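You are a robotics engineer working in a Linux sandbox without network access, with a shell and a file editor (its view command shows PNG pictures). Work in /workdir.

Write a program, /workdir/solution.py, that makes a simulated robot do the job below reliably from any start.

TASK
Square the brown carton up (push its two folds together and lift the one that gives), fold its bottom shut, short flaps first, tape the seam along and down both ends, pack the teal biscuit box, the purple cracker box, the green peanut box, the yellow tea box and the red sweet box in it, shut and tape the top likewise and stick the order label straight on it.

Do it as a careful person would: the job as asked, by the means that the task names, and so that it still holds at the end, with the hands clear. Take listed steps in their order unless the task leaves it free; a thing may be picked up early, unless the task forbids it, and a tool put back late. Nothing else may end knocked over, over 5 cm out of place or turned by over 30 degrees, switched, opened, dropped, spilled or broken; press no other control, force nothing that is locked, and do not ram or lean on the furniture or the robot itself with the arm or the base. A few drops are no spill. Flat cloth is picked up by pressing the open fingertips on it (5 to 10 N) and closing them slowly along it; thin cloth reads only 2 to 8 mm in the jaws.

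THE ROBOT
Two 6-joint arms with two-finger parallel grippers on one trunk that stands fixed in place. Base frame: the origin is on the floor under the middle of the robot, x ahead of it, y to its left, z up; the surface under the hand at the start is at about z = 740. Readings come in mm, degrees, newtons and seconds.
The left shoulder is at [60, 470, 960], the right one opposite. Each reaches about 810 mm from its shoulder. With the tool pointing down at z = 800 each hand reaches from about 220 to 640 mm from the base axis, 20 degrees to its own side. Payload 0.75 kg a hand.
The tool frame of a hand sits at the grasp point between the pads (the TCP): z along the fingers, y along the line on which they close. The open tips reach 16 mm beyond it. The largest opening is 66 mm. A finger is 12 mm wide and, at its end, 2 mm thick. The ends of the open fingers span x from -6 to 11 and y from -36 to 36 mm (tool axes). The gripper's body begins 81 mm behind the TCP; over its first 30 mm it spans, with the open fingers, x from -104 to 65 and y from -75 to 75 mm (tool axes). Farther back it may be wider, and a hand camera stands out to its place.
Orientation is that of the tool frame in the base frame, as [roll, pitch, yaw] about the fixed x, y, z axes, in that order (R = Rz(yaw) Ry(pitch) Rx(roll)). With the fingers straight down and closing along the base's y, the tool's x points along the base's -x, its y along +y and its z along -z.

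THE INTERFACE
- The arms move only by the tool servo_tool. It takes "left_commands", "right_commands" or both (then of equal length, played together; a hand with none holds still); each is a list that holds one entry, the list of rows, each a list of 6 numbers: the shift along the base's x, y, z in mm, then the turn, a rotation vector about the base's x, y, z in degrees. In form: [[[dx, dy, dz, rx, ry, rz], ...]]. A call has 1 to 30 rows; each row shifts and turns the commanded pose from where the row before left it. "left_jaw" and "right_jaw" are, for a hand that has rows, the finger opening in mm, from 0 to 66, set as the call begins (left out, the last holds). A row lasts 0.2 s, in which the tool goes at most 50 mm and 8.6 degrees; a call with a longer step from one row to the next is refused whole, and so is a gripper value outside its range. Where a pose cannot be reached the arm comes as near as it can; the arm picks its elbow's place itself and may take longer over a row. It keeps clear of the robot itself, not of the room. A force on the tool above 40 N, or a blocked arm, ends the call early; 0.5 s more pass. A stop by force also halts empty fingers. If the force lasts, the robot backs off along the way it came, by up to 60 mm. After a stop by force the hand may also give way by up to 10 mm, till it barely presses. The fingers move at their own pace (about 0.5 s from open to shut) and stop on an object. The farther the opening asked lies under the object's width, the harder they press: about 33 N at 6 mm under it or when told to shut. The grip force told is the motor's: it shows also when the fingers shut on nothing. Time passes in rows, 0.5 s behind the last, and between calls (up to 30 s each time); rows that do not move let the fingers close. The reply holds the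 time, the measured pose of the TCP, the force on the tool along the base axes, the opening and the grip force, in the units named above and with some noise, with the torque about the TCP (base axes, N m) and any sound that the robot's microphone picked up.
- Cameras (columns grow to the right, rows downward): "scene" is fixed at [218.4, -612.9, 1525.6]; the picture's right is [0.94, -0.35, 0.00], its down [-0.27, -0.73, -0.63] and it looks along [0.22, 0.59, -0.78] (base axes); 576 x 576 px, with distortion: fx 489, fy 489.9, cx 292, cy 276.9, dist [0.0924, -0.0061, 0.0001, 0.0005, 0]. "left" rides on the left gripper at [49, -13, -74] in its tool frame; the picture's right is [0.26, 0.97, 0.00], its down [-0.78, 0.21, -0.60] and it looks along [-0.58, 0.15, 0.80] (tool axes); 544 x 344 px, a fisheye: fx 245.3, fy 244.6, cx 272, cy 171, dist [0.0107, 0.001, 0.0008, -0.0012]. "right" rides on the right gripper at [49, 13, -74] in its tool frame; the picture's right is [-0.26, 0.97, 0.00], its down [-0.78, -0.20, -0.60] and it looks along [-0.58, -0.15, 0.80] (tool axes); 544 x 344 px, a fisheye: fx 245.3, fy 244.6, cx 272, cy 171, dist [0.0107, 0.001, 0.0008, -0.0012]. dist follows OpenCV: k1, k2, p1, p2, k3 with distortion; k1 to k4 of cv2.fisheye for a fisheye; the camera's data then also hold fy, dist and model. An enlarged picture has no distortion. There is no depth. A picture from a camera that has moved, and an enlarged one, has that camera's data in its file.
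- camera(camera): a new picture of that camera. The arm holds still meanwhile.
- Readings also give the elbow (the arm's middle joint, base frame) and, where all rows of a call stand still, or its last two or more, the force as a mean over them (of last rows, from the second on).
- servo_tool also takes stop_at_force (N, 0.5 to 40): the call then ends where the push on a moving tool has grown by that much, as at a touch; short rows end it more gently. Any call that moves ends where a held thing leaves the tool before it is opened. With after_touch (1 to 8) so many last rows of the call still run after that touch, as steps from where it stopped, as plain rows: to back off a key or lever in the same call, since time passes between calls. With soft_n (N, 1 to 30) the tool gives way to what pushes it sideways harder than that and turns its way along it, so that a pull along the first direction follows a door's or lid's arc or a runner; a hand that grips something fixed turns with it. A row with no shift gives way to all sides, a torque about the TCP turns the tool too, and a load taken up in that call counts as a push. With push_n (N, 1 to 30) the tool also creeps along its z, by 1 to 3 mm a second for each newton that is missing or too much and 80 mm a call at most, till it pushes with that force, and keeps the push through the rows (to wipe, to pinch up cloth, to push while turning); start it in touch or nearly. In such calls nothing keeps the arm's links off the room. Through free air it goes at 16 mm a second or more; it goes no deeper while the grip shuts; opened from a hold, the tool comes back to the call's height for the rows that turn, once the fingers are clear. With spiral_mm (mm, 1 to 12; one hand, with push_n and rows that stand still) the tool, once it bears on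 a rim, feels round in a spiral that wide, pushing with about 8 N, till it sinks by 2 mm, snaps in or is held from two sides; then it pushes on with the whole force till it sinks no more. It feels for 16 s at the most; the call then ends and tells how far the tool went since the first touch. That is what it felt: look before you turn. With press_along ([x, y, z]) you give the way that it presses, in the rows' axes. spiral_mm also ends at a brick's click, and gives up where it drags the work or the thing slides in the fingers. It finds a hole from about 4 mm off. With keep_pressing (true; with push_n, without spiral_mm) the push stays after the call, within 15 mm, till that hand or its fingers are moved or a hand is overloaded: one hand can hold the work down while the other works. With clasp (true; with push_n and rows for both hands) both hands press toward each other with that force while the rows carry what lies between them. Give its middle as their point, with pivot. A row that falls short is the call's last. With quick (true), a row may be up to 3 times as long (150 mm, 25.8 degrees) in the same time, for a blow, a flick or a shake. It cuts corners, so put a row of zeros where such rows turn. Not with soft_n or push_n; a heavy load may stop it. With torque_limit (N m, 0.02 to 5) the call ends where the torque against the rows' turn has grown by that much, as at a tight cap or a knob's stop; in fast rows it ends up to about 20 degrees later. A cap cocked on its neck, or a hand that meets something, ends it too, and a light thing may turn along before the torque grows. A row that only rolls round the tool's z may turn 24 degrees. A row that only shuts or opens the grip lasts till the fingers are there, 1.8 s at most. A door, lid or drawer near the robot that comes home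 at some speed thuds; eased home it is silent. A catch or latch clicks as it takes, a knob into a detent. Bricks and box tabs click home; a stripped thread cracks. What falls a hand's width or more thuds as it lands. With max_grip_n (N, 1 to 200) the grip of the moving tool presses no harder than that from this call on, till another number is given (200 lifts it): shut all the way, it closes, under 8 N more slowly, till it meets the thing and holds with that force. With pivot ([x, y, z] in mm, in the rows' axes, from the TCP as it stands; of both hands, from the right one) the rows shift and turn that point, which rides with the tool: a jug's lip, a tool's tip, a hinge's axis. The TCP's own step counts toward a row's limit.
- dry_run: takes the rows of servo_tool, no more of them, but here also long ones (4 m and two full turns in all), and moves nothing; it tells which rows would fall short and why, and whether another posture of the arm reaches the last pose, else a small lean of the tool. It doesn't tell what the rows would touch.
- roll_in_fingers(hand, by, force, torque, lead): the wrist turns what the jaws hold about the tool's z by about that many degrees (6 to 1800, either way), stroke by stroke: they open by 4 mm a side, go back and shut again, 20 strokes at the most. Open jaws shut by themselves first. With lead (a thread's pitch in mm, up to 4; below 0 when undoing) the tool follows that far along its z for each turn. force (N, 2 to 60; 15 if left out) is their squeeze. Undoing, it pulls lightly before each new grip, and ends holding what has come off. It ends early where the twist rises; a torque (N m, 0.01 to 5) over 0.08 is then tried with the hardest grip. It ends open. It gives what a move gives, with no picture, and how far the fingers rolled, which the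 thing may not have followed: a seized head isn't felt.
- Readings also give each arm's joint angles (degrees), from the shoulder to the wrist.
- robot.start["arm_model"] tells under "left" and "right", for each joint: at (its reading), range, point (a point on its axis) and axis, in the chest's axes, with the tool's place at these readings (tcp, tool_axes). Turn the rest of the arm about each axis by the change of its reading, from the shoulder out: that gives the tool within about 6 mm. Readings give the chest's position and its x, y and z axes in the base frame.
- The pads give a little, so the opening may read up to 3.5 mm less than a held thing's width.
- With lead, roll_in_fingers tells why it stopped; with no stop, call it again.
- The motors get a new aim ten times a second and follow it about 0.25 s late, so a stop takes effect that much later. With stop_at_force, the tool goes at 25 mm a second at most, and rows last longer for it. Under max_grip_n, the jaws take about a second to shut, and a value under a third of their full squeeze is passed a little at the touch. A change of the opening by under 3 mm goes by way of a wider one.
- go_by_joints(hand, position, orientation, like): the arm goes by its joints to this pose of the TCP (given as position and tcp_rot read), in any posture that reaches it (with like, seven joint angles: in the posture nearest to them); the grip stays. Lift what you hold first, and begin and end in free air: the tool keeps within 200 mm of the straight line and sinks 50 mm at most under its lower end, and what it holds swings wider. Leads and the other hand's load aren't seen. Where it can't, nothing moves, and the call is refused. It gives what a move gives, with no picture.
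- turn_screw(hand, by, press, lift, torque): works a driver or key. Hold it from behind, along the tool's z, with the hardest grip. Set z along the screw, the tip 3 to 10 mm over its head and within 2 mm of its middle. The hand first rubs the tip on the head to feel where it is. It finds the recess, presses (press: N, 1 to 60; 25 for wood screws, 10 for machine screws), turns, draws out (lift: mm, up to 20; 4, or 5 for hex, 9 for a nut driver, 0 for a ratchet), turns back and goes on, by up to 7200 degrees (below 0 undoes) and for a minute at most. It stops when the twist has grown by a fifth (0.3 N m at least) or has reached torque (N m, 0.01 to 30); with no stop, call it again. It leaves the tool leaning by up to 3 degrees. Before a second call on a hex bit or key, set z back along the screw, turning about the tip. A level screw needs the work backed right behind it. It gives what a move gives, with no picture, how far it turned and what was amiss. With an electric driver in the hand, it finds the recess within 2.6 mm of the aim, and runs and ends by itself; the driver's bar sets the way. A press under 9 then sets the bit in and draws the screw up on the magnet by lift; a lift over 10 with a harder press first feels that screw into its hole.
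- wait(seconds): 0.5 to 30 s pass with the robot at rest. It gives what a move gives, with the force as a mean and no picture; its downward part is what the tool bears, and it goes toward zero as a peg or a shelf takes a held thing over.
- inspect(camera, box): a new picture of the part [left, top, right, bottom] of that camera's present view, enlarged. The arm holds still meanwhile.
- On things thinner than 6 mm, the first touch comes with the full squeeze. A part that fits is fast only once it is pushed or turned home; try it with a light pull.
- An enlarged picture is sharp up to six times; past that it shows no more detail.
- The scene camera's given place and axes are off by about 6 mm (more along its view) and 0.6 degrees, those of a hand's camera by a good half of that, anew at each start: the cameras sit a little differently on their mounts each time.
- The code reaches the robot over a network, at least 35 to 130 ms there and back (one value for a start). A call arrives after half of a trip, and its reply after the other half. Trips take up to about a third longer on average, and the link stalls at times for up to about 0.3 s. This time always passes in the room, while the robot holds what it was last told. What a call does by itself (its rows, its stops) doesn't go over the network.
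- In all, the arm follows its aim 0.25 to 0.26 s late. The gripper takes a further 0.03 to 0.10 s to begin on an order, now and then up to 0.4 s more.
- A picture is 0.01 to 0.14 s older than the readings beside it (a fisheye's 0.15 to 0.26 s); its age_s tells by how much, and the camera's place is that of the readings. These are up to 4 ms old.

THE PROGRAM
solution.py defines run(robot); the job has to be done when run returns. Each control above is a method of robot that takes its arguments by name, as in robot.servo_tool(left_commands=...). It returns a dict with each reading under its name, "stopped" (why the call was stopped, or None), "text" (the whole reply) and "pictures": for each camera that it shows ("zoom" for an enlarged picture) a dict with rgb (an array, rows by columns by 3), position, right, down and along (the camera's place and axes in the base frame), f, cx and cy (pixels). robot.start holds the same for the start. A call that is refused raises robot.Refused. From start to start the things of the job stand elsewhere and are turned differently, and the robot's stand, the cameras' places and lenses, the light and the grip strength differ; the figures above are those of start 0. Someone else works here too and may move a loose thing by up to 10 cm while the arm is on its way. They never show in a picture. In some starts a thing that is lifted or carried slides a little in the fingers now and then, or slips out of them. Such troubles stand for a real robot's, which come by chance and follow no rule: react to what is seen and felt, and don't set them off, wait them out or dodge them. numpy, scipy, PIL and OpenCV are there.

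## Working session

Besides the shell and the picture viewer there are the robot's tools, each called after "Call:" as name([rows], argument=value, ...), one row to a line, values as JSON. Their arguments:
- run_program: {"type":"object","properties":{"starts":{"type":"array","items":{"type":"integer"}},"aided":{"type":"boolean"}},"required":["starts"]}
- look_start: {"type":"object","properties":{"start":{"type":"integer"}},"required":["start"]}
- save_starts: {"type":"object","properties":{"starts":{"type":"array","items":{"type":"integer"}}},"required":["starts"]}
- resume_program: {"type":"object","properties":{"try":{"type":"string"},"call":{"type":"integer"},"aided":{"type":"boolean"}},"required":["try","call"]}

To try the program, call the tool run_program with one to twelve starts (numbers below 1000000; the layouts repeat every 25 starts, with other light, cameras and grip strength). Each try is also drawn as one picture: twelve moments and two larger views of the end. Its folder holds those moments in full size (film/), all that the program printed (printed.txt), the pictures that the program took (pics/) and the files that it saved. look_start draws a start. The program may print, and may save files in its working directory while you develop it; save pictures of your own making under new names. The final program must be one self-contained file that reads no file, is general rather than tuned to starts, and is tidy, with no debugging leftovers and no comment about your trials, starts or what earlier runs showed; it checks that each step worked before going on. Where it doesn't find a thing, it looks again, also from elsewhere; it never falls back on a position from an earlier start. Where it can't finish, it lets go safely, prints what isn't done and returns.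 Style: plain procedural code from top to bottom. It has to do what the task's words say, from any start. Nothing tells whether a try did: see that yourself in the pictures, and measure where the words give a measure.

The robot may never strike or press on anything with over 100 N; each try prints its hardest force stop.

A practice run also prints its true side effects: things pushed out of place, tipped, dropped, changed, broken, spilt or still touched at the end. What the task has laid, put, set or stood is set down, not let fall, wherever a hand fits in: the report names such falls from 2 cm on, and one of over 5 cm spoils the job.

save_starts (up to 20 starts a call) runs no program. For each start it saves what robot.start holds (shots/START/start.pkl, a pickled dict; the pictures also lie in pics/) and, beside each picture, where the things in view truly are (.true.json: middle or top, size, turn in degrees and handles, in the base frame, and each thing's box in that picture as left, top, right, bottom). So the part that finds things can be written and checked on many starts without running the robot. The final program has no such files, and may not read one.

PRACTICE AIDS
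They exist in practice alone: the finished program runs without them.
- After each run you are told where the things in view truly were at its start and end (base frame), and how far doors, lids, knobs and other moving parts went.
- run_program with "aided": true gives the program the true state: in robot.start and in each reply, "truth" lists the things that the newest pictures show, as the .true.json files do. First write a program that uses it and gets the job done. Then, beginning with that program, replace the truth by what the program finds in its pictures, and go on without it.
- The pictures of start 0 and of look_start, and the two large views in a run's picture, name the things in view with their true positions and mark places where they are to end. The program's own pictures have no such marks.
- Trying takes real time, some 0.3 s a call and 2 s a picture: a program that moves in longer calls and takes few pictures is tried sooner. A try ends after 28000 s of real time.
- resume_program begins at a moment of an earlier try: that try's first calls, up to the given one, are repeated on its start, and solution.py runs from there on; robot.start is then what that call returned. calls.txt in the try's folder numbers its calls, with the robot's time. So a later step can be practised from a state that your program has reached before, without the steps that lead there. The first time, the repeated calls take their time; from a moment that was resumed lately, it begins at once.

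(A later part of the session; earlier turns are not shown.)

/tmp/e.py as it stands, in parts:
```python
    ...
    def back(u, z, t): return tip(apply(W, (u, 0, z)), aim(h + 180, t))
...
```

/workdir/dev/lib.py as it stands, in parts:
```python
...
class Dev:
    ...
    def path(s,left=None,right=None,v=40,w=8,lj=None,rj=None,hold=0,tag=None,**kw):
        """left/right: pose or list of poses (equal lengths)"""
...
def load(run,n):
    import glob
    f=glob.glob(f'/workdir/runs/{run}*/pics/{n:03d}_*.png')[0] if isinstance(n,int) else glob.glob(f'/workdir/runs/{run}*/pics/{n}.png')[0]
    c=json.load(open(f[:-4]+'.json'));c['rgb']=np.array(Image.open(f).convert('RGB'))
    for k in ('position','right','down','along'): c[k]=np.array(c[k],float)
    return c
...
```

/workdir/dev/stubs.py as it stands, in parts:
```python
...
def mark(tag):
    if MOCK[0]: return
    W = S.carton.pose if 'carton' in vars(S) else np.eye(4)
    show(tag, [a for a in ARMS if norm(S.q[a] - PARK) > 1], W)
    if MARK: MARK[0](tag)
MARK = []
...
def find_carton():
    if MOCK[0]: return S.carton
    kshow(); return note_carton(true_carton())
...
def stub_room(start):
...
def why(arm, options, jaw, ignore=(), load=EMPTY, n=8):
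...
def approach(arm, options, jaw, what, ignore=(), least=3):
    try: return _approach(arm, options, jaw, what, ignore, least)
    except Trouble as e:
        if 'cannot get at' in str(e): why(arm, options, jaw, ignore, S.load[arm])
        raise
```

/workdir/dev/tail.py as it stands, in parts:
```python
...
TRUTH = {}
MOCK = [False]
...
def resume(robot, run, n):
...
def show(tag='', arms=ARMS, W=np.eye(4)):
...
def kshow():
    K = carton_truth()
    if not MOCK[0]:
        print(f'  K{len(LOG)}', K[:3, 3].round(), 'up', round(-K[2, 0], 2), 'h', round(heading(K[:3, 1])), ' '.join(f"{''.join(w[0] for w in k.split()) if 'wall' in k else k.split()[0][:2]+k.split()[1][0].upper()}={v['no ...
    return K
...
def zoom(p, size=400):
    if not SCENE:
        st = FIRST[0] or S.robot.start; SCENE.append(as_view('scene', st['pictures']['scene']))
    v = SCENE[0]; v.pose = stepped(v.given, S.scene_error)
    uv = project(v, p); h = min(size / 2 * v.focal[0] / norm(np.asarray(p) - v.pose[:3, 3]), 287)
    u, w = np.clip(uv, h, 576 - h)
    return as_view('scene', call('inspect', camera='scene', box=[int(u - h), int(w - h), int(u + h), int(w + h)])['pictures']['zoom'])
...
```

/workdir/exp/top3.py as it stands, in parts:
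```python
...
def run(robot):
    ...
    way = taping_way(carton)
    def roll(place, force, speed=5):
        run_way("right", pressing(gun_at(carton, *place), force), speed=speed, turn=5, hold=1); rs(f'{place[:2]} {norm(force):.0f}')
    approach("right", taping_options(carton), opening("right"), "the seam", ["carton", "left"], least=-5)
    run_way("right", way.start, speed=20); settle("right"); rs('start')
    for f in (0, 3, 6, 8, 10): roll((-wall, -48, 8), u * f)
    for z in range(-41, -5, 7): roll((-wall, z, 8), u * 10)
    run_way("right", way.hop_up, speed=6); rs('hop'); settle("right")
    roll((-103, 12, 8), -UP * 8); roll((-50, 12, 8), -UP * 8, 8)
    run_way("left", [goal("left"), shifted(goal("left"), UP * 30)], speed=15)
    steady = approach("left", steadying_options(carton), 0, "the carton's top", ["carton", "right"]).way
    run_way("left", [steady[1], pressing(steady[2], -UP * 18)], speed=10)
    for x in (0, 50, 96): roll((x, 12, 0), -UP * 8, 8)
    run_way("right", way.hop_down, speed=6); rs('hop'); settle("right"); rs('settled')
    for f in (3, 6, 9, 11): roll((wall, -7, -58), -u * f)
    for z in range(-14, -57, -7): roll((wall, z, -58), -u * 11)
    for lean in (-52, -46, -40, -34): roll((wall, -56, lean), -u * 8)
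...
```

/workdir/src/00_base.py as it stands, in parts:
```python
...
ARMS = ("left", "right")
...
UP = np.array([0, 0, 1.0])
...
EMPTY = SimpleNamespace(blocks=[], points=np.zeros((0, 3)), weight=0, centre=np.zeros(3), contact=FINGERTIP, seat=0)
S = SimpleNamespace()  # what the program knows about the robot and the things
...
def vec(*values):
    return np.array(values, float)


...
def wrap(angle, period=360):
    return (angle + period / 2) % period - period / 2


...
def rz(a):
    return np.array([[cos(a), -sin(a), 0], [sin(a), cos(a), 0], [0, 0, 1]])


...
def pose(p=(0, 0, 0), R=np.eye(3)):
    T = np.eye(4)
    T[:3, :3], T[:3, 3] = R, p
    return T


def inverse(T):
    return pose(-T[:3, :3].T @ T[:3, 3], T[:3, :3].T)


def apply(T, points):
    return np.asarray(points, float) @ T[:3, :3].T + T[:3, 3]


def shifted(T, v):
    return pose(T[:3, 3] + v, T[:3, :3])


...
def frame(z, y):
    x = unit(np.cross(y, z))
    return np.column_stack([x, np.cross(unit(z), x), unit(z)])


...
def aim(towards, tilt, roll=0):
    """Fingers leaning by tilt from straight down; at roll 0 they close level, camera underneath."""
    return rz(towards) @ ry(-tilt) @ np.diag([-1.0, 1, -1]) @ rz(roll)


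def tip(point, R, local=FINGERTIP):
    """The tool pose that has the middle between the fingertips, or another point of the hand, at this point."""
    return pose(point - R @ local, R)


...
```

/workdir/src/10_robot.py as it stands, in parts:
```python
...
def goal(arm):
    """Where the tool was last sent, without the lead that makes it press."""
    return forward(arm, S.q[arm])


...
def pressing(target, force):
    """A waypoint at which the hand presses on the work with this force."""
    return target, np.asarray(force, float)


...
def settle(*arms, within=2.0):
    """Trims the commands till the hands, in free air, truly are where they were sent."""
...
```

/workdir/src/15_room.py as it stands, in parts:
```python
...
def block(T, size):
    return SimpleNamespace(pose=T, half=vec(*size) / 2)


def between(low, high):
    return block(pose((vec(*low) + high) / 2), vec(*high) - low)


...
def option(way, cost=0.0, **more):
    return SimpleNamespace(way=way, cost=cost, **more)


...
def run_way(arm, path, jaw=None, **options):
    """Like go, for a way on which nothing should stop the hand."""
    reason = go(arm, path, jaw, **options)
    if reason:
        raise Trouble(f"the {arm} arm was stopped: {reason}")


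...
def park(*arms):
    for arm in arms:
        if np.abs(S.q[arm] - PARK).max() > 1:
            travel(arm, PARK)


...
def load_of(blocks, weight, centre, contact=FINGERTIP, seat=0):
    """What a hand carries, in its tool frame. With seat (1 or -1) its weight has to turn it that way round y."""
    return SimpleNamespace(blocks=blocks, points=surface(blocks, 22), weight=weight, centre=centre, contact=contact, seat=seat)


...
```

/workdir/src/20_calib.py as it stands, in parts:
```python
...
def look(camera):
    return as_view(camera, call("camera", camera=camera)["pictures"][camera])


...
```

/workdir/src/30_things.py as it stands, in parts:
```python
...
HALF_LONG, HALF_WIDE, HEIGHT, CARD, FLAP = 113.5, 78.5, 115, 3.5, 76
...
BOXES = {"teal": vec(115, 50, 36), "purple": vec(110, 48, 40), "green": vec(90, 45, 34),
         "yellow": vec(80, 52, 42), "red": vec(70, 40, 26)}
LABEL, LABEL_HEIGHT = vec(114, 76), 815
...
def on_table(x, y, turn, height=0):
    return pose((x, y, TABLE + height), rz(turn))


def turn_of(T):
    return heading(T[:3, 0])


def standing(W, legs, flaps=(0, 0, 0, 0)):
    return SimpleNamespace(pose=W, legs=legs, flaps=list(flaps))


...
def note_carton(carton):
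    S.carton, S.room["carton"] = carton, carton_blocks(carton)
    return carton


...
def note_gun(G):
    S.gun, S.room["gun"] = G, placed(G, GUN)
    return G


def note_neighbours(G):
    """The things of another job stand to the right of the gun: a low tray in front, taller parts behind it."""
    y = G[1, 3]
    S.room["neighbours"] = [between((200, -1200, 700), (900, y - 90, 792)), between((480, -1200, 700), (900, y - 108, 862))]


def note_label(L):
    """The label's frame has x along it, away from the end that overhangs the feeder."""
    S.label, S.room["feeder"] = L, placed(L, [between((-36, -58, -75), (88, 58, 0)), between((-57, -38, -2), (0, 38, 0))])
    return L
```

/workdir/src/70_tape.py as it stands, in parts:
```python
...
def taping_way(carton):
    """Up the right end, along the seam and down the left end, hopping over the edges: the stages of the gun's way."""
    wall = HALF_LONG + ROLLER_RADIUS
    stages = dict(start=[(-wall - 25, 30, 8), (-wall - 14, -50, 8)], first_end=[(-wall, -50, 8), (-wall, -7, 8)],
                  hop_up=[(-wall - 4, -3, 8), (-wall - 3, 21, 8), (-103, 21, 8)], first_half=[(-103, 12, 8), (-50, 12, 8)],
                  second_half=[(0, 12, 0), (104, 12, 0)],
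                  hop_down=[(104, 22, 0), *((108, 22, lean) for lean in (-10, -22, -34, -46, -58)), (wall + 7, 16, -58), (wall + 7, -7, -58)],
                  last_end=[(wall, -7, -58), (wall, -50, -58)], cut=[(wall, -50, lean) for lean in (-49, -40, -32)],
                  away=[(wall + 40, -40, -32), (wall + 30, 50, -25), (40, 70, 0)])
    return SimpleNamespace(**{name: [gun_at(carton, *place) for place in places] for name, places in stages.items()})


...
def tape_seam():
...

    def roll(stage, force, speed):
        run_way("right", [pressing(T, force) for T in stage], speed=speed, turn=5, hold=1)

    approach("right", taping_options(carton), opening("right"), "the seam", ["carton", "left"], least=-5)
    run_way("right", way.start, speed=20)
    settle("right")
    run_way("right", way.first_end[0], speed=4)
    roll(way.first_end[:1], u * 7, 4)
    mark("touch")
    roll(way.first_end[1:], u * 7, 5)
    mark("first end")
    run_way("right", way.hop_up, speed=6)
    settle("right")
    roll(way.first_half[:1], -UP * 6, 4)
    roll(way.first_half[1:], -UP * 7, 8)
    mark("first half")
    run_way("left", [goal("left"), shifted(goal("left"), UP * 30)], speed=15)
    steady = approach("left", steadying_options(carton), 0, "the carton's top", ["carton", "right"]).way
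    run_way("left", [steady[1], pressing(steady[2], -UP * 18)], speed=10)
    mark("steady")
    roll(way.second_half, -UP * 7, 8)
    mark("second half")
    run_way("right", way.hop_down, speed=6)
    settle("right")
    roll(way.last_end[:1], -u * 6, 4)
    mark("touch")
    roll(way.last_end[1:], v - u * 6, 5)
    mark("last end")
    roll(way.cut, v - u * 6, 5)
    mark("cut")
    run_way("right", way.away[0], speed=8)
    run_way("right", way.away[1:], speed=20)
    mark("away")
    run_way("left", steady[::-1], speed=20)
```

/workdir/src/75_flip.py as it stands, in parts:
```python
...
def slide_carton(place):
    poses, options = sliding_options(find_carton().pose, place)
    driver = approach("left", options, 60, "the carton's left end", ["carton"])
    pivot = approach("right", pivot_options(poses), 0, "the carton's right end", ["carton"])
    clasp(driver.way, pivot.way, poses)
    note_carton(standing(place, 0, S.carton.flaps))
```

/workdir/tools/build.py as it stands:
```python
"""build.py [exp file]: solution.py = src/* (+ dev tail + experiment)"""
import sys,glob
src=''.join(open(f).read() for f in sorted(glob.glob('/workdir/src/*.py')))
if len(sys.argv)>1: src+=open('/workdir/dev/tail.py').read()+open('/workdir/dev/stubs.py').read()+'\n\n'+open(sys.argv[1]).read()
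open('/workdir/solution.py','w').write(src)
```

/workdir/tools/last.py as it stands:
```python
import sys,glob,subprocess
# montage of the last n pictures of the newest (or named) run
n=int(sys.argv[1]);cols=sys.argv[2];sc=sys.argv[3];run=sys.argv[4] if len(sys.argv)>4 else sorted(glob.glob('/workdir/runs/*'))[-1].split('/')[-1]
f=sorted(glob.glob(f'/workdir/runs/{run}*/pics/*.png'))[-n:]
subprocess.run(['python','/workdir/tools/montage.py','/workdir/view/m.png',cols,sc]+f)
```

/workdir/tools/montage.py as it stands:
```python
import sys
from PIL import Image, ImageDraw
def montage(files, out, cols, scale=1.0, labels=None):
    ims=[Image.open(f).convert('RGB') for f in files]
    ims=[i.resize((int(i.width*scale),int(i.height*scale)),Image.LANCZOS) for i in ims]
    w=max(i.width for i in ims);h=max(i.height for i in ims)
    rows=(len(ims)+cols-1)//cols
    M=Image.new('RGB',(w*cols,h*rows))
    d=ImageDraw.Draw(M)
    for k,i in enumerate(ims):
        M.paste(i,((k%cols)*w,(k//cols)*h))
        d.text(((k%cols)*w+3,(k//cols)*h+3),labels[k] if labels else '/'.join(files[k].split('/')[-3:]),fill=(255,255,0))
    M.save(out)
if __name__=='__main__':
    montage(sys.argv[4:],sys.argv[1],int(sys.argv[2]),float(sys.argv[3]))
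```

Call:
resume_program(try="061_start2", call=224, aided=true)

```text
start 2: the program ran to its end; ended at 566 s after 64 calls; force stops 0; side effects: none; picture: runs/064_start2/film.png
truly, at the start (base frame, mm): brown carton middle [434.0, 50.0, 742.0], turned -90.0 degrees; teal biscuit box middle [359.0, 225.0, 758.0], turned 2.0 degrees; brown carton inside top [384.0, 50.0, 818.0], turned -90.0 degrees; purple cracker box middle [319.0, 326.0, 760.0], turned 175.0 degrees; green peanut box middle [509.0, 253.0, 757.0], turned -135.0 degrees; yellow tea box middle [667.0, 123.0, 761.0], turned 96.0 degrees; red sweet box middle [606.0, 313.0, 753.0], turned -93.0 degrees; order label middle [649.0, -145.0, 815.0], turned -90.0 degrees; brown carton back bottom flap middle [340.0, -100.0, 751.0], turned to 0.0 degrees (shut 90.0, open 0.0); brown carton front bottom flap middle [340.0, 50.0, 742.0], turned to 0.0 degrees (shut 90.0, open 0.0); brown carton back wall middle [434.0, -100.0, 751.0], turned to 178.0 degrees (shut 90.0, open 0.0); brown carton left bottom flap middle [344.0, 85.0, 748.0], turned to 0.0 degrees (shut 90.0, open 0.0); brown carton left wall middle [434.0, 85.0, 748.0], turned to 2.0 degrees (shut 90.0, open 0.0); brown carton back top flap middle [528.0, -100.0, 751.0], turned to 0.0 degrees (shut 90.0, open 0.0); brown carton front top flap middle [528.0, 50.0, 742.0], turned to 0.0 degrees (shut 90.0, open 0.0); brown carton left top flap middle [524.0, 85.0, 748.0], turned to 0.0 degrees (shut 90.0, open 0.0)
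truly, at the end (base frame, mm): brown carton middle [432.0, -6.0, 797.0], turned -39.0 degrees; teal biscuit box middle [356.0, 227.0, 758.0], turned 3.0 degrees; purple cracker box middle [319.0, 326.0, 760.0], turned 175.0 degrees; green peanut box middle [509.0, 253.0, 757.0], turned -135.0 degrees; yellow tea box middle [667.0, 123.0, 761.0], turned 96.0 degrees; red sweet box middle [606.0, 313.0, 753.0], turned -93.0 degrees; order label middle [649.0, -145.0, 815.0], turned -90.0 degrees; blue towel middle [385.0, -545.0, 767.0], its own corners [[467.0, -512.0, 768.0], [392.0, -566.0, 752.0], [437.0, -632.0, 756.0], [357.0, -468.0, 748.0]], 21% lying open; white tray middle [389.0, -540.0, 754.0], turned -90.0 degrees; red tape gun middle [489.0, -308.0, 769.0], turned 2.0 degrees; brown carton back wall middle [340.0, -129.0, 797.0], turned to 92.2 degrees (shut 90.0, open 0.0); brown carton back top flap middle [364.0, -99.0, 853.0], turned to 90.1 degrees (shut 90.0, open 0.0); yellow collar middle [564.0, -445.0, 762.0], turned 85.0 degrees; brown carton right top flap middle [442.0, -114.0, 847.0], turned to 93.2 degrees (shut 90.0, open 0.0); red ticket holder middle [584.0, -501.0, 766.0], turned 175.0 degrees; silver stem middle [618.0, -448.0, 796.0], turned 75.0 degrees
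truly, parts that move: brown carton back bottom flap turns from 90 (shut) to 0 (open) degrees: 0 at the start, 0 to 0 on the way, 0 at the end; brown carton front bottom flap turns from 90 (shut) to 0 (open) degrees: 0 at the start, 0 to 0 on the way, 0 at the end; brown carton back wall turns from 90 (shut) to 0 (open) degrees: 178 at the start, 92.1 to 178 on the way, 92.2 at the end; brown carton left bottom flap turns from 90 (shut) to 0 (open) degrees: 0 at the start, 0 to 89.8 on the way, 89.8 at the end; brown carton left wall turns from 90 (shut) to 0 (open) degrees: 2 at the start, 2 to 87.9 on the way, 87.8 at the end; brown carton back top flap turns from 90 (shut) to 0 (open) degrees: 0 at the start, 0 to 90.4 on the way, 90.1 at the end; brown carton front top flap turns from 90 (shut) to 0 (open) degrees: 0 at the start, 0 to 90.5 on the way, 90.5 at the end; brown carton left top flap turns from 90 (shut) to 0 (open) degrees: 0 at the start, 0 to 95.5 on the way, 95.4 at the end
  K225 [386. -66. 797.] up -1.0 h 142 baT=90 bw=92 frT=90 leB=90 leT=96 riT=93
  K231 [386. -66. 797.] up -1.0 h 142 baT=90 bw=92 frT=90 leB=90 leT=96 riT=93
start [-138   -2   66] [-134   -6   66] w21.8 
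(-125.5, -48) 0 [-130    1   66] [-126   -3   66] w21.8 
(-125.5, -48) 3 [-128    0   66] [-124   -2   66] w21.8 
(-125.5, -48) 6 [-116   -2   67] [-115   -3   67] w22.6 rip
(-125.5, -48) 8 [-110   -3   66] [-110   -5   66] w23.3 
(-125.5, -48) 10 [-110   -3   66] [-110   -5   66] w23.3 
(-125.5, -41) 10 [-106   -2   75] [-108   -4   75] w23.8 
(-125.5, -34) 10 [-106   -1   78] [-108   -4   78] w23.8 
(-125.5, -27) 10 [-106   -1   85] [-108   -2   85] w24.0 rip
(-125.5, -20) 10 [-105    0   91] [-107   -1   92] w24.0 
(-125.5, -13) 10 [-104   -2  100] [-106   -2  102] w24.0 
(-125.5, -6) 10 [-103   -4  108] [-105   -4  109] w24.0 rip
hop [-102   -2  137] [-98  -1 135] w21.8 
(-103, 12) 8 [-104    0  128] [-99   3 125] w21.8 rip
(-50, 12) 8 [-53   1 128] [-48   4 125] w21.8 rip
(0, 12) 8 [ -3   0 128] [  3   3 125] w21.8 rip, rip
(50, 12) 8 [ 49   0 128] [ 55   4 125] w21.8 rip
(96, 12) 8 [ 92  -3 128] [ 99   3 125] w21.8 rip
hop [137  -3 114] [142   1 110] w21.8 
settled [132   2 105] [138   8 101] w21.8 
(125.5, -7) 3 [118   1 106] [124   5 102] w21.8 rip
(125.5, -7) 6 [111   1 107] [117   7  99] w22.6 
(125.5, -7) 9 [106   0 109] [113   6  99] w23.3 rip
(125.5, -7) 11 [103  -1 111] [110  10 100] w23.8 
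(125.5, -14) 11 [103  -2 107] [111  10  96] w24.0 
(125.5, -21) 11 [102  -1  99] [110  11  88] w24.0 
(125.5, -28) 11 [101  -1  91] [109  13  79] w24.2 rip
(125.5, -35) 11 [101  -2  84] [109  14  72] w24.2 
(125.5, -42) 11 [101  -2  77] [109  13  65] w24.2 snap, rip
(125.5, -49) 11 [101  -1  70] [109  13  58] w24.2 
(125.5, -56) 11 [101  -2  63] [109  14  51] w24.2 rip
(125.5, -56) 8 [99 -2 61] [108  14  49] w24.2 snap
(125.5, -56) 8 [101  -3  67] [110  13  55] w24.2 
(125.5, -56) 8 [104  -4  68] [115  11  57] w24.2 
(125.5, -56) 8 [108  -5  70] [119  11  59] w24.2 
away [169   0  81] [179   9  70] w23.8 
  K284 [386. -68. 797.] up -1.0 h 143 baT=90 bw=92 riT=93
```

```bash
cd /workdir; python tools/last.py 2 2 1
```

```text
(no output)
```

View /workdir/view/m.png

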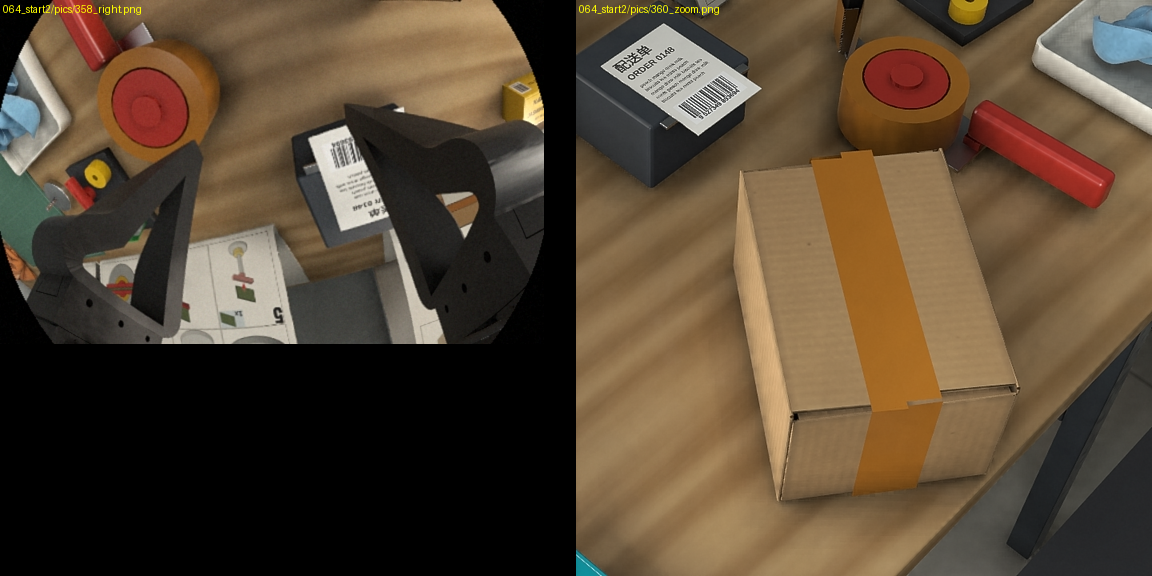

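```bash
cd /workdir
python - <<'E'
s=open('src/70_tape.py').read()
s=s.replace("start=[(-wall - 25, 30, 8), (-wall - 14, -50, 8)], first_end=[(-wall, -50, 8), (-wall, -7, 8)]","start=[(-wall - 25, 30, 8), (-wall - 14, -47, 8)], first_end=[(-wall, -47, 8), (-wall, -7, 8)]")
s=s.replace("second_half=[(0, 12, 0), (104, 12, 0)]","second_half=[(0, 12, 0), (98, 12, 0)]").replace("hop_down=[(104, 22, 0),","hop_down=[(98, 22, 0),")
s=s.replace("last_end=[(wall, -7, -58), (wall, -50, -58)], cut=[(wall, -50, lean)","last_end=[(wall, -7, -58), (wall, -42, -58)], cut=[(wall, -42, lean)")
s=s.replace("u * 7, 4)","u * 9, 4)").replace("u * 7, 5)","u * 9, 5)").replace("-UP * 6, 4)","-UP * 8, 4)").replace("-UP * 7, 8)","-UP * 8, 8)")
s=s.replace("roll(way.last_end[:1], -u * 6, 4)","roll(way.last_end[:1], -u * 10, 4)").replace("roll(way.last_end[1:], v - u * 6, 5)","roll(way.last_end[1:], -u * 10, 5)").replace("roll(way.cut, v - u * 6, 5)","roll(way.cut, -u * 8, 5)")
open('src/70_tape.py','w').write(s)
E
cat > /tmp/b.py <<'E'
import sys; sys.path.insert(0,'/workdir/dev')
from sol import *
for s in range(25):
    T=stub_room(s); st=pickle.load(open(f'/workdir/shots/{s}/start.pkl','rb'))
    l=T['order label']; g=T.get('red tape gun'); b=T.get('brown carton'); 
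    if s==2: print(l)
    bx=' '.join(f"{k[0]}({S.boxes[k][0,3]:.0f},{S.boxes[k][1,3]:.0f})" for k in BOXES if k in S.boxes)
    print(s,'label',l['centre'][:2],round(l['yaw']+90),'gun',g and (g['centre'][:2],g['yaw']),'front',b and (b['centre'][:2],round(b['yaw']+90)),'cam',np.round(st['pictures']['scene']['position']).astype(int),bx)
E
python /tmp/b.py
```

```text
0 label [644.0, -261.0] 5 gun None front None cam [ 218 -613 1526] t(352,155) p(529,162) g(664,102) y(649,-109) r(580,-25)
1 label [638.0, -373.0] -9 gun None front ([420.0, -211.0], -5) cam [ 246 -825 1382] t(369,-20) p(334,86) g(510,-49) y(657,-172) r(533,33)
{'name': 'order label', 'centre': [649.0, -145.0, 815.0], 'size': [76.0, 114.0, 0.0], 'yaw': -90.0, 'tilt': 0, 'foot_top_z': [814.0, 816.0], 'box': [9, 86, 45, 140]}
2 label [649.0, -145.0] 0 gun None front ([434.0, 50.0], 0) cam [  70  458 1585] t(359,225) p(319,326) g(509,253) y(667,123) r(606,313)
3 label [630.0, -308.0] 13 gun ([551.0, -589.0], -5.0) front None cam [   43 -1153  1591] t(356,-28) p(362,61) g(672,-112) y(564,-43) r(552,37)
4 label [649.0, -95.0] 0 gun ([473.0, -266.0], 2.0) front ([434.0, 100.0], 0) cam [  61  544 1543] t(359,275) p(364,355) g(639,344) y(481,369) r(689,211)
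5 label [629.0, -179.0] -16 gun None front ([396.0, -32.0], -10) cam [ 258 -602 1482] t(389,160) p(345,254) g(648,76) y(648,248) r(528,206)
6 label [630.0, -317.0] 3 gun None front None cam [ 139 -565 1533] t(393,70) p(328,170) g(627,-53) y(592,155) r(543,64)
7 label [622.0, -222.0] 1 gun None front ([413.0, -13.0], 4) cam [ 239 -607 1448] t(335,173) p(362,275) g(498,191) y(671,126) r(597,271)
8 label [637.0, -191.0] 5 gun None front None cam [ 247 -652 1422] t(464,193) p(323,226) g(581,68) y(635,245) r(586,-61)
9 label [639.0, -126.0] 2 gun None front ([398.0, 49.0], 7) cam [ 342 -579 1405] t(353,225) p(343,319) g(630,161) y(490,261) r(606,283)
10 label [633.0, -108.0] -8 gun None front ([434.0, 39.0], -6) cam [ 291 -570 1420] t(469,217) p(397,302) g(693,186) y(591,227) r(668,325)
11 label [585.0, -325.0] -1 gun ([424.0, -522.0], 14.0) front ([348.0, -157.0], 17) cam [-410  732 1982] t(579,72) p(319,36) g(425,104) y(612,-44) r(576,-176)
12 label [616.0, -258.0] 0 gun None front ([362.0, -67.0], -1) cam [  31  362 1555] t(362,116) p(422,207) g(627,143) y(529,117) r(556,-36)
13 label [626.0, -325.0] -7 gun None front ([419.0, -159.0], 1) cam [ 192  780 1630] t(435,18) p(403,111) g(631,95) y(668,-180) r(536,52)
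14 label [619.0, -205.0] -7 gun None front None cam [ 190 -504 1558] t(354,167) p(379,253) g(602,85) y(520,167) r(653,234)
15 label [565.0, -354.0] -2 gun None front None cam [ 140 -817 1349] t(457,67) p(316,122) g(604,-235) y(613,-31) r(563,96)
16 label [640.0, -134.0] -3 gun None front ([371.0, -7.0], 2) cam [  19  967 1502] t(328,166) p(336,263) g(578,98) y(555,230) r(694,200)
17 label [627.0, -228.0] -7 gun None front ([438.0, -146.0], 3) cam [ 248 -801 1381] t(351,69) p(324,168) g(540,26) y(672,147) r(564,116)
18 label [634.0, -298.0] 5 gun None front ([396.0, -104.0], 5) cam [ 255 -579 1568] t(491,66) p(349,131) g(626,-112) y(490,165) r(650,136)
19 label [683.0, -130.0] -13 gun None front ([479.0, -87.0], -3) cam [ 238 -620 1552] t(411,126) p(399,203) g(538,171) y(681,170) r(621,71)
20 label [633.0, -195.0] 7 gun None front ([407.0, 4.0], 17) cam [ 254  703 1334] t(365,171) p(330,254) g(532,234) y(677,227) r(600,54)
21 label [649.0, -145.0] 0 gun None front ([434.0, 50.0], 0) cam [  34 1001 1510] t(359,225) p(364,305) g(668,220) y(504,305) r(667,115)
22 label [618.0, -134.0] -1 gun None front ([377.0, 65.0], 4) cam [ 366  798 1306] t(378,231) p(378,304) g(512,245) y(625,290) r(668,145)
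23 label [649.0, -295.0] 0 gun None front ([434.0, -100.0], 0) cam [ 243  532 1432] t(359,75) p(364,155) g(628,-102) y(481,104) r(574,81)
24 label [634.0, -106.0] -7 gun None front ([364.0, -19.0], 20) cam [ 199 -683 1392] t(341,154) p(356,260) g(518,176) y(475,263) r(567,47)
```

```bash
cd /workdir; cat > exp/label1.py <<'E'
def lshow(tag):
    if MOCK[0]: return
    show(tag, ['right'], S.label); t = TRUTH.get('order label'); print('     ', t and {k: v for k, v in t.items() if k not in ('name', 'box', 'size')})
def run(robot):
    resume(robot, '044_start2', 26); S.load = dict.fromkeys(ARMS, EMPTY); stub_room(2); note_gun(on_table(483, -311, 2, 29)); note_neighbours(S.gun)
    S.room['carton'] = [between((300, -210, 740), (570, 160, 754))]
    L = S.label
    opts = []
    for pitch in (15, 22, 30):
        for roll in (90, -90):
            for yaw in (0, 15):
                T = L @ tip(vec(-57 + 16, 0, 0), aim(yaw, 90 - pitch, roll))
                opts.append(option([shifted(T, -L[:3, 0] * 45), T, shifted(T, UP * 60 - L[:3, 0] * 20)], abs(pitch - 22) / 4 + yaw / 5, pitch=pitch, roll=roll, yaw=yaw))
    why('right', opts, 30, ['feeder'])
    best = approach('right', opts, 30, 'label', ['feeder']); print(best.pitch, best.roll, best.yaw); way = best.way
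    settle('right'); lshow('before'); look('right')
    run_way('right', way[1], speed=10); settle('right'); lshow('at'); zoom(L[:3, 3], 260)
    run_way('right', way[1], 0, hold=3); lshow('shut'); zoom(L[:3, 3], 260)
    run_way('right', shifted(way[1], UP * 15), speed=5); lshow('up15'); zoom(L[:3, 3], 260)
    run_way('right', way[2], speed=8); lshow('up60'); zoom(L[:3, 3] + UP * 30, 260)
    run_way('right', shifted(way[2], UP * 30 - L[:3, 0] * 100), speed=10); lshow('away'); zoom(apply(goal('right'), (0, 0, 50)), 260); look('right')
E
python tools/build.py exp/label1.py; timeout 300 python tools/mock2.py 2 2>&1 | grep -v '^  File\|^    [a-z~R]\|^          ' | tail -20
```

```text
    9: ease 27 q [  37   33   92 -128   22 -145]..[  40   43  102 -112   28 -125] 
    11: ease 26 q [  37   34   92 -127   22   34]..[  41   44  102 -110   28   54] 
    5: ease 24 q [  37   35   95 -140   31 -124]..[  41   46  104 -133   39 -113] 
    7: ease 24 q [  38   35   94 -139   31   55]..[  42   46  104 -131   39   66] 
    8: ease 23 q [ 42  37  85  81 -39  23]..[ 46  47  94  92 -35  39] 
    10: ease 23 q [ 42  38  84 -98  36  22]..[ 46  47  93 -87  39  38] 
    1: ease 22 q [  38   38   96 -147   40 -114]..[  42   48  105 -142   49 -107] carton 12
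    3: ease 21 q [  38   38   95 -146   40   65]..[  42   49  104 -141   49   72] carton 12
22 90 0
   call 33 right: feeder -0
mock ok, time 14 calls 39
```

Call:
resume_program(try="044_start2", call=26, aided=true)

```text
start 2: the program ran to its end; ended at 57 s after 16 calls; force stops 0; side effects: order label is still touched; picture: runs/065_start2/film.png
truly, at the start (base frame, mm): brown carton middle [434.0, 50.0, 742.0], turned -90.0 degrees; teal biscuit box middle [359.0, 225.0, 758.0], turned 2.0 degrees; brown carton inside top [384.0, 50.0, 818.0], turned -90.0 degrees; purple cracker box middle [319.0, 326.0, 760.0], turned 175.0 degrees; green peanut box middle [509.0, 253.0, 757.0], turned -135.0 degrees; yellow tea box middle [667.0, 123.0, 761.0], turned 96.0 degrees; red sweet box middle [606.0, 313.0, 753.0], turned -93.0 degrees; order label middle [649.0, -145.0, 815.0], turned -90.0 degrees; brown carton back bottom flap middle [340.0, -100.0, 751.0], turned to 0.0 degrees (shut 90.0, open 0.0); brown carton front bottom flap middle [340.0, 50.0, 742.0], turned to 0.0 degrees (shut 90.0, open 0.0); brown carton back wall middle [434.0, -100.0, 751.0], turned to 178.0 degrees (shut 90.0, open 0.0); brown carton left bottom flap middle [344.0, 85.0, 748.0], turned to 0.0 degrees (shut 90.0, open 0.0); brown carton left wall middle [434.0, 85.0, 748.0], turned to 2.0 degrees (shut 90.0, open 0.0); brown carton back top flap middle [528.0, -100.0, 751.0], turned to 0.0 degrees (shut 90.0, open 0.0); brown carton front top flap middle [528.0, 50.0, 742.0], turned to 0.0 degrees (shut 90.0, open 0.0); brown carton left top flap middle [524.0, 85.0, 748.0], turned to 0.0 degrees (shut 90.0, open 0.0)
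truly, at the end (base frame, mm): brown carton middle [434.0, 50.0, 742.0], turned -90.0 degrees; teal biscuit box middle [359.0, 225.0, 758.0], turned 2.0 degrees; brown carton inside top [384.0, 50.0, 818.0], turned -90.0 degrees; purple cracker box middle [319.0, 326.0, 760.0], turned 175.0 degrees; green peanut box middle [509.0, 253.0, 757.0], turned -135.0 degrees; yellow tea box middle [667.0, 123.0, 761.0], turned 96.0 degrees; red sweet box middle [606.0, 313.0, 753.0], turned -93.0 degrees; order label middle [520.0, -147.0, 878.0], turned -91.0 degrees; brown carton back wall middle [434.0, -100.0, 751.0], turned to 178.0 degrees (shut 90.0, open 0.0); brown carton back top flap middle [528.0, -100.0, 751.0], turned to 0.0 degrees (shut 90.0, open 0.0); brown carton back bottom flap middle [340.0, -100.0, 751.0], turned to 0.0 degrees (shut 90.0, open 0.0); red tape gun middle [473.0, -316.0, 769.0], turned 2.0 degrees; label feeder middle [675.0, -145.0, 777.0], turned -90.0 degrees; brown carton front top flap middle [528.0, 50.0, 742.0], turned to 0.0 degrees (shut 90.0, open 0.0); brown carton left wall middle [434.0, 85.0, 748.0], turned to 2.0 degrees (shut 90.0, open 0.0); brown carton left top flap middle [524.0, 85.0, 748.0], turned to 0.0 degrees (shut 90.0, open 0.0)
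truly, parts that move: brown carton back bottom flap turns from 90 (shut) to 0 (open) degrees: 0 at the start, 0 to 0 on the way, 0 at the end; brown carton front bottom flap turns from 90 (shut) to 0 (open) degrees: 0 at the start, 0 to 0 on the way, 0 at the end; brown carton back wall turns from 90 (shut) to 0 (open) degrees: 178 at the start, 178 to 178 on the way, 178 at the end; brown carton left bottom flap turns from 90 (shut) to 0 (open) degrees: 0 at the start, 0 to 0 on the way, 0 at the end; brown carton left wall turns from 90 (shut) to 0 (open) degrees: 2 at the start, 2 to 2 on the way, 2 at the end; brown carton back top flap turns from 90 (shut) to 0 (open) degrees: 0 at the start, 0 to 0 on the way, 0 at the end; brown carton front top flap turns from 90 (shut) to 0 (open) degrees: 0 at the start, 0 to 0 on the way, 0 at the end; brown carton left top flap turns from 90 (shut) to 0 (open) degrees: 0 at the start, 0 to 0 on the way, 0 at the end
    9: ease 27 q [  37   33   92 -128   22 -145]..[  40   43  102 -112   28 -125] 
    11: ease 26 q [  37   34   92 -127   22   34]..[  41   44  102 -110   28   54] 
    5: ease 24 q [  37   35   95 -140   31 -124]..[  41   46  104 -133   39 -113] 
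    7: ease 24 q [  38   35   94 -139   31   55]..[  42   46  104 -131   39   66] 
    8: ease 23 q [ 42  37  85  81 -39  23]..[ 46  47  94  92 -35  39] 
    10: ease 23 q [ 42  38  84 -98  36  22]..[ 46  47  93 -87  39  38] 
    1: ease 22 q [  38   38   96 -147   40 -114]..[  42   48  105 -142   49 -107] carton 12
    3: ease 21 q [  38   38   95 -146   40   65]..[  42   49  104 -141   49   72] carton 12
22 90 0
[29] before |R [-87   0  -1] e[-1  0 -1] r0 F[ 6  7 -8] w30
      {'centre': [649.0, -145.0, 815.0], 'yaw': -90.0, 'tilt': 0, 'foot_top_z': [814.0, 816.0]}
[32] at |R [-40   1  -1] e[ 1  1 -1] r0 F[-6 -6  4] w30
      {'centre': [649.0, -145.0, 815.0], 'yaw': -90.0, 'tilt': 0, 'foot_top_z': [814.0, 816.0]}
[34] shut |R [-38   2   5] e[3 2 5] r1 F[-10  -5  10] w2
      {'centre': [650.0, -145.0, 819.0], 'yaw': -90.0, 'tilt': 0, 'foot_top_z': [815.0, 822.0]}
[36] up15 |R [-40   1  15] e[1 1 0] r0 F[ 8  7 -8] w0
      {'centre': [647.0, -146.0, 824.0], 'yaw': -90.0, 'tilt': 4, 'foot_top_z': [815.0, 833.0]}
[38] up60 |R [-59   1  60] e[2 1 0] r1 F[ 8  7 -7] w0
      {'centre': [620.0, -146.0, 847.0], 'yaw': -90.0, 'tilt': 36, 'foot_top_z': [817.0, 878.0]}
[40] away |R [-159    1   91] e[2 1 1] r0 F[ 6  6 -5] w0
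      {'centre': [520.0, -147.0, 878.0], 'yaw': -90.0, 'tilt': 37, 'foot_top_z': [847.0, 909.0]}
```

```bash
cd /workdir; python tools/last.py 7 3 0.7
```

```text
(no output)
```

View /workdir/view/m.png

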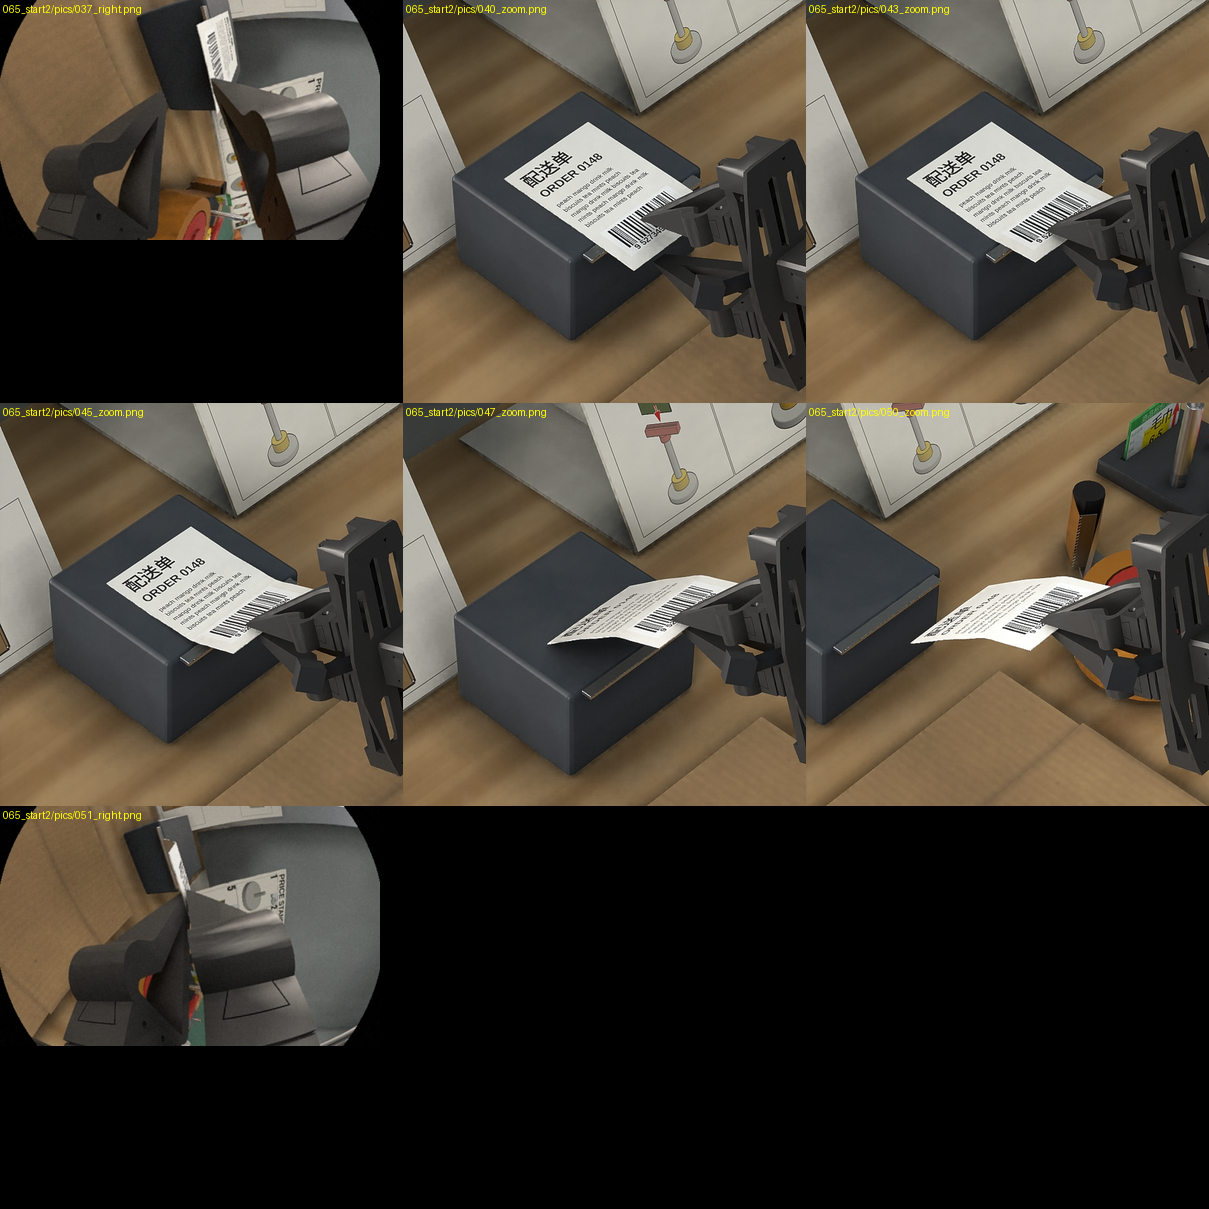

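```bash
cd /workdir
cat > src/85_label.py <<'E'


# ---------------------------------------------------------------- labelling

PINCH, LABEL_PITCH, LABEL_ASIDE = 13, 26, 34
FREE_LENGTH = LABEL[0] - PINCH


def pinch(T, along, above, roll):
    """The fingers close one above the other, pointing along the x of this frame."""
    return T @ tip(vec(along, 0, above), aim(0, 90 - LABEL_PITCH, roll))


def peeling_options(L):
    places = ((-45, 0), (0, 0), (-2, 18), (-18, 65), (-30, 110))
    return [option([pinch(L, PINCH - LABEL[0] / 2 + along, above, roll) for along, above in places], roll=roll) for roll in (90, -90)]


def label_place(carton):
    return carton.pose @ pose((0, LABEL_ASIDE, HEIGHT))


def laying_options(carton, roll):
    """The label's hanging end touches first; the fingers then swing down round that end."""
    arc = [(LABEL[0] / 2 - math.sqrt((FREE_LENGTH - 1.5) ** 2 - min(above, 64) ** 2), above) for above in (110, 72, 64, 48, 32, 16, 4)]
    return [option([pinch(label_place(carton), *place, roll) for place in arc + [(-70, 9), (-90, 60)]])]


def dab(carton, along, above, tilt):
    return label_place(carton) @ tip(vec(along, 0, above), aim(180, tilt))


def dabbing_options(carton):
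    places = ((0, 70), (0, 0), (48, 0), (-48, 0))
    return [option([dab(carton, *place, tilt) for place in places], abs(tilt - 42) / 4, tilt=tilt) for tilt in (34, 42, 50, 58)]


def fetch_label():
    roll = approach("right", peeling_options(S.label), 24, "the label", ["feeder"]).roll
    before, at, *away = next(o.way for o in peeling_options(find_label()) if o.roll == roll)
    run_way("right", before)
    settle("right")
    run_way("right", at, speed=10)
    settle("right")
    run_way("right", at, 0, hold=3)
    mark("pinched")
    run_way("right", away, speed=8)
    hanging = block(inverse(at) @ shifted(S.label, vec(0, 0, -30)), (100, 76, 64))
    S.load["right"] = load_of([hanging], 0, np.zeros(3))
    mark("peeled")
    return roll


def stick_label(roll):
    carton = find_carton()
    _, ready, *arc, out, away = approach("right", laying_options(carton, roll), 0, "the carton's top", ["carton"], least=-5).way
    run_way("right", ready)
    settle("right")
    mark("ready")
    run_way("right", arc, speed=5, hold=2)
    S.load["right"] = EMPTY
    mark("laid")
    tilt = approach("left", dabbing_options(carton), 44, "the label", ["carton", "right"]).tilt

    def press(along):
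        run_way("left", [dab(carton, along, 10, tilt), pressing(dab(carton, along, 0, tilt), -UP * 10)], speed=10, hold=2)

    press(0)
    mark("held")
    run_way("right", shifted(arc[-1], UP * 4), 8, hold=2)
    run_way("right", out, speed=5)
    mark("out")
    run_way("right", away)
    park("right")
    for before, along in itertools.pairwise((0, -17, -34, -50, 17, 34, 50)):
        run_way("left", dab(carton, before, 12, tilt), speed=15)
        press(along)
    run_way("left", dab(carton, 50, 70, tilt))
    mark("dabbed")
E
cat >> dev/stubs.py <<'E'
def find_label():
    t = None if MOCK[0] else TRUTH.get('order label')
    return S.label if t is None else note_label(pose(t['centre'], rz(t['yaw'] + 90)))
def lshow():
    t = None if MOCK[0] else TRUTH.get('order label')
    if t: print('     label', apply(inverse(S.carton.pose), t['centre']), 'yaw', round(wrap(t['yaw'] + 90 - turn_of(S.carton.pose))), t['tilt'], t['foot_top_z'])
E
cat > exp/label2.py <<'E'
def run(robot):
    resume(robot, '064', 284)
    if not MOCK[0]:
        look('scene'); kshow()
    else: note_carton(standing(on_table(386, -68, 143), 0, [90] * 4))
    def cb(tag):
        lshow()
        if tag in ('ready', 'laid', 'out'): zoom(apply(S.carton.pose, (0, 0, 120)), 360)
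    slide_carton(on_table(410, 40, 90)); park(*ARMS); look('scene')
    MARK.append(cb)
    stick_label(fetch_label()); park(*ARMS); look('scene'); find_carton(); lshow()
    zoom(apply(S.carton.pose, (0, 0, 100)), 360)
E
python tools/build.py exp/label2.py; tail -2 runs/064*/calls.txt; timeout 300 python tools/mock2.py 2 2>&1 | grep -v '^  File\|^    [a-z~R]\|^          ' | tail -20
```

```text
287 565.6 s servo_tool
288 565.6 s inspect
   call 285 left: bench 4
   call 286 right: carton 6
   call 287 left: bench 4
   call 295 right: feeder 6
   call 296 right: feeder 6
   call 297 right: feeder -1
   call 300 right: carton -2
   call 303 right: carton 2
   call 304 right: carton 3
   call 305 right: carton 4
mock ok, time 87 calls 322
```

```bash
cd /workdir; sed -i "s/'064', 284/'064', 287/" exp/label2.py; python tools/build.py exp/label2.py; timeout 300 python tools/mock2.py 2 2>&1 | tail -1
```

```text
mock ok, time 86 calls 325
```

Call:
resume_program(try="064_start2", call=287, aided=true)

```text
start 2: the program ran to its end; ended at 657 s after 44 calls; force stops 0; side effects: none; picture: runs/066_start2/film.png
truly, at the start (base frame, mm): brown carton middle [434.0, 50.0, 742.0], turned -90.0 degrees; teal biscuit box middle [359.0, 225.0, 758.0], turned 2.0 degrees; brown carton inside top [384.0, 50.0, 818.0], turned -90.0 degrees; purple cracker box middle [319.0, 326.0, 760.0], turned 175.0 degrees; green peanut box middle [509.0, 253.0, 757.0], turned -135.0 degrees; yellow tea box middle [667.0, 123.0, 761.0], turned 96.0 degrees; red sweet box middle [606.0, 313.0, 753.0], turned -93.0 degrees; order label middle [649.0, -145.0, 815.0], turned -90.0 degrees; brown carton back bottom flap middle [340.0, -100.0, 751.0], turned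 to 0.0 degrees (shut 90.0, open 0.0); brown carton front bottom flap middle [340.0, 50.0, 742.0], turned to 0.0 degrees (shut 90.0, open 0.0); brown carton back wall middle [434.0, -100.0, 751.0], turned to 178.0 degrees (shut 90.0, open 0.0); brown carton left bottom flap middle [344.0, 85.0, 748.0], turned to 0.0 degrees (shut 90.0, open 0.0); brown carton left wall middle [434.0, 85.0, 748.0], turned to 2.0 degrees (shut 90.0, open 0.0); brown carton back top flap middle [528.0, -100.0, 751.0], turned to 0.0 degrees (shut 90.0, open 0.0); brown carton front top flap middle [528.0, 50.0, 742.0], turned to 0.0 degrees (shut 90.0, open 0.0); brown carton left top flap middle [524.0, 85.0, 748.0], turned to 0.0 degrees (shut 90.0, open 0.0)
truly, at the end (base frame, mm): brown carton middle [486.0, 39.0, 797.0], turned -92.0 degrees; teal biscuit box middle [356.0, 227.0, 758.0], turned 3.0 degrees; purple cracker box middle [319.0, 326.0, 760.0], turned 175.0 degrees; green peanut box middle [509.0, 253.0, 757.0], turned -135.0 degrees; yellow tea box middle [667.0, 123.0, 761.0], turned 96.0 degrees; red sweet box middle [606.0, 313.0, 753.0], turned -93.0 degrees; order label middle [375.0, 48.0, 855.0], turned -1.0 degrees; blue towel middle [385.0, -545.0, 767.0], its own corners [[467.0, -512.0, 768.0], [392.0, -566.0, 752.0], [437.0, -632.0, 756.0], [357.0, -468.0, 748.0]], 21% lying open; white tray middle [389.0, -540.0, 754.0], turned -90.0 degrees; red tape gun middle [483.0, -308.0, 769.0], turned 2.0 degrees; yellow collar middle [564.0, -445.0, 762.0], turned 85.0 degrees; brown carton left wall middle [413.0, 151.0, 797.0], turned to 87.8 degrees (shut 90.0, open 0.0); brown carton left top flap middle [413.0, 113.0, 846.0], turned to 95.3 degrees (shut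 90.0, open 0.0); red ticket holder middle [584.0, -501.0, 766.0], turned 175.0 degrees; silver stem middle [618.0, -448.0, 796.0], turned 75.0 degrees
truly, parts that move: brown carton back bottom flap turns from 90 (shut) to 0 (open) degrees: 0 at the start, 0 to 0 on the way, 0 at the end; brown carton front bottom flap turns from 90 (shut) to 0 (open) degrees: 0 at the start, 0 to 0 on the way, 0 at the end; brown carton back wall turns from 90 (shut) to 0 (open) degrees: 178 at the start, 92.1 to 178 on the way, 92.2 at the end; brown carton left bottom flap turns from 90 (shut) to 0 (open) degrees: 0 at the start, 0 to 89.8 on the way, 89.7 at the end; brown carton left wall turns from 90 (shut) to 0 (open) degrees: 2 at the start, 2 to 87.9 on the way, 87.8 at the end; brown carton back top flap turns from 90 (shut) to 0 (open) degrees: 0 at the start, 0 to 90.4 on the way, 90.3 at the end; brown carton front top flap turns from 90 (shut) to 0 (open) degrees: 0 at the start, 0 to 90.5 on the way, 90.4 at the end; brown carton left top flap turns from 90 (shut) to 0 (open) degrees: 0 at the start, 0 to 95.5 on the way, 95.3 at the end
  K288 [386. -68. 797.] up -1.0 h 143 baT=90 bw=92 riT=93
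  K288 [386. -68. 797.] up -1.0 h 143 baT=90 bw=92 riT=93
[292] clasped |L [114   0  70] e[1 0 0] r1 F[17 -2  5] w60 |R [-118    0   70] e[-4  0  0] r0 F[-19 -10  -6] w0
[293] moved |L [ 113 -194   71] e[-3 -4  1] r1 F[12 -6  4] w60 |R [-28  -9  70] e[-5  2  0] r1 F[-10   2  -8] w0
[302] pinched |R [-185 -195   78] e[0 0 3] r1 F[-3  8  7] w4
     label [-185. -239.   76.] yaw -91 0 [815.0, 817.0]
[303] peeled |R [-184 -164  186] e[1 1 1] r0 F[ 7 -9 -5] w0
     label [-184. -199.  154.] yaw -91 39 [861.0, 928.0]
  K303 [407.  42. 797.] up -1.0 h 89 baT=90 bw=92 frT=90 leT=95 riT=93
[305] ready |R [-19  35 187] e[0 1 0] r0 F[ 1 -1  3] w0
     label [ 21.3  34.  153. ] yaw 0 40 [860.0, 927.0]
[307] laid |R [-39  33 130] e[ 3 -1 11] r1 F[-2  1 10] w0
     label [ 11.3  32.9 122. ] yaw 0 1 [855.0, 870.0]
[310] held |L [  0  35 120] e[0 1 5] r1 F[ 6  2 26] w44 |R [-39  33 129] e[ 3 -1 10] r1 F[0 1 9] w0
     label [ 11.3  32.9 122. ] yaw 0 0 [855.0, 870.0]
[312] out |L [ -1  35 120] e[-1  1  5] r1 F[ 3  2 23] w44 |R [-68  35 125] e[2 1 1] r0 F[ 6 -6 -7] w8
     label [  8.3  32.9 117. ] yaw 0 0 [855.0, 859.0]
[328] dabbed |L [ 50  28 184] e[ 0 -6 -1] r0 F[-1 -1 -6] w44
     label [  5.3  31.8 115. ] yaw 0 0 [854.0, 855.0]
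  K330 [410.  40. 797.] up -1.0 h 89 leT=95
     label [  7.3  35.1 115. ] yaw 0 0 [854.0, 855.0]
```

```bash
cd /workdir; python tools/last.py 4 2 0.9
```

```text
(no output)
```

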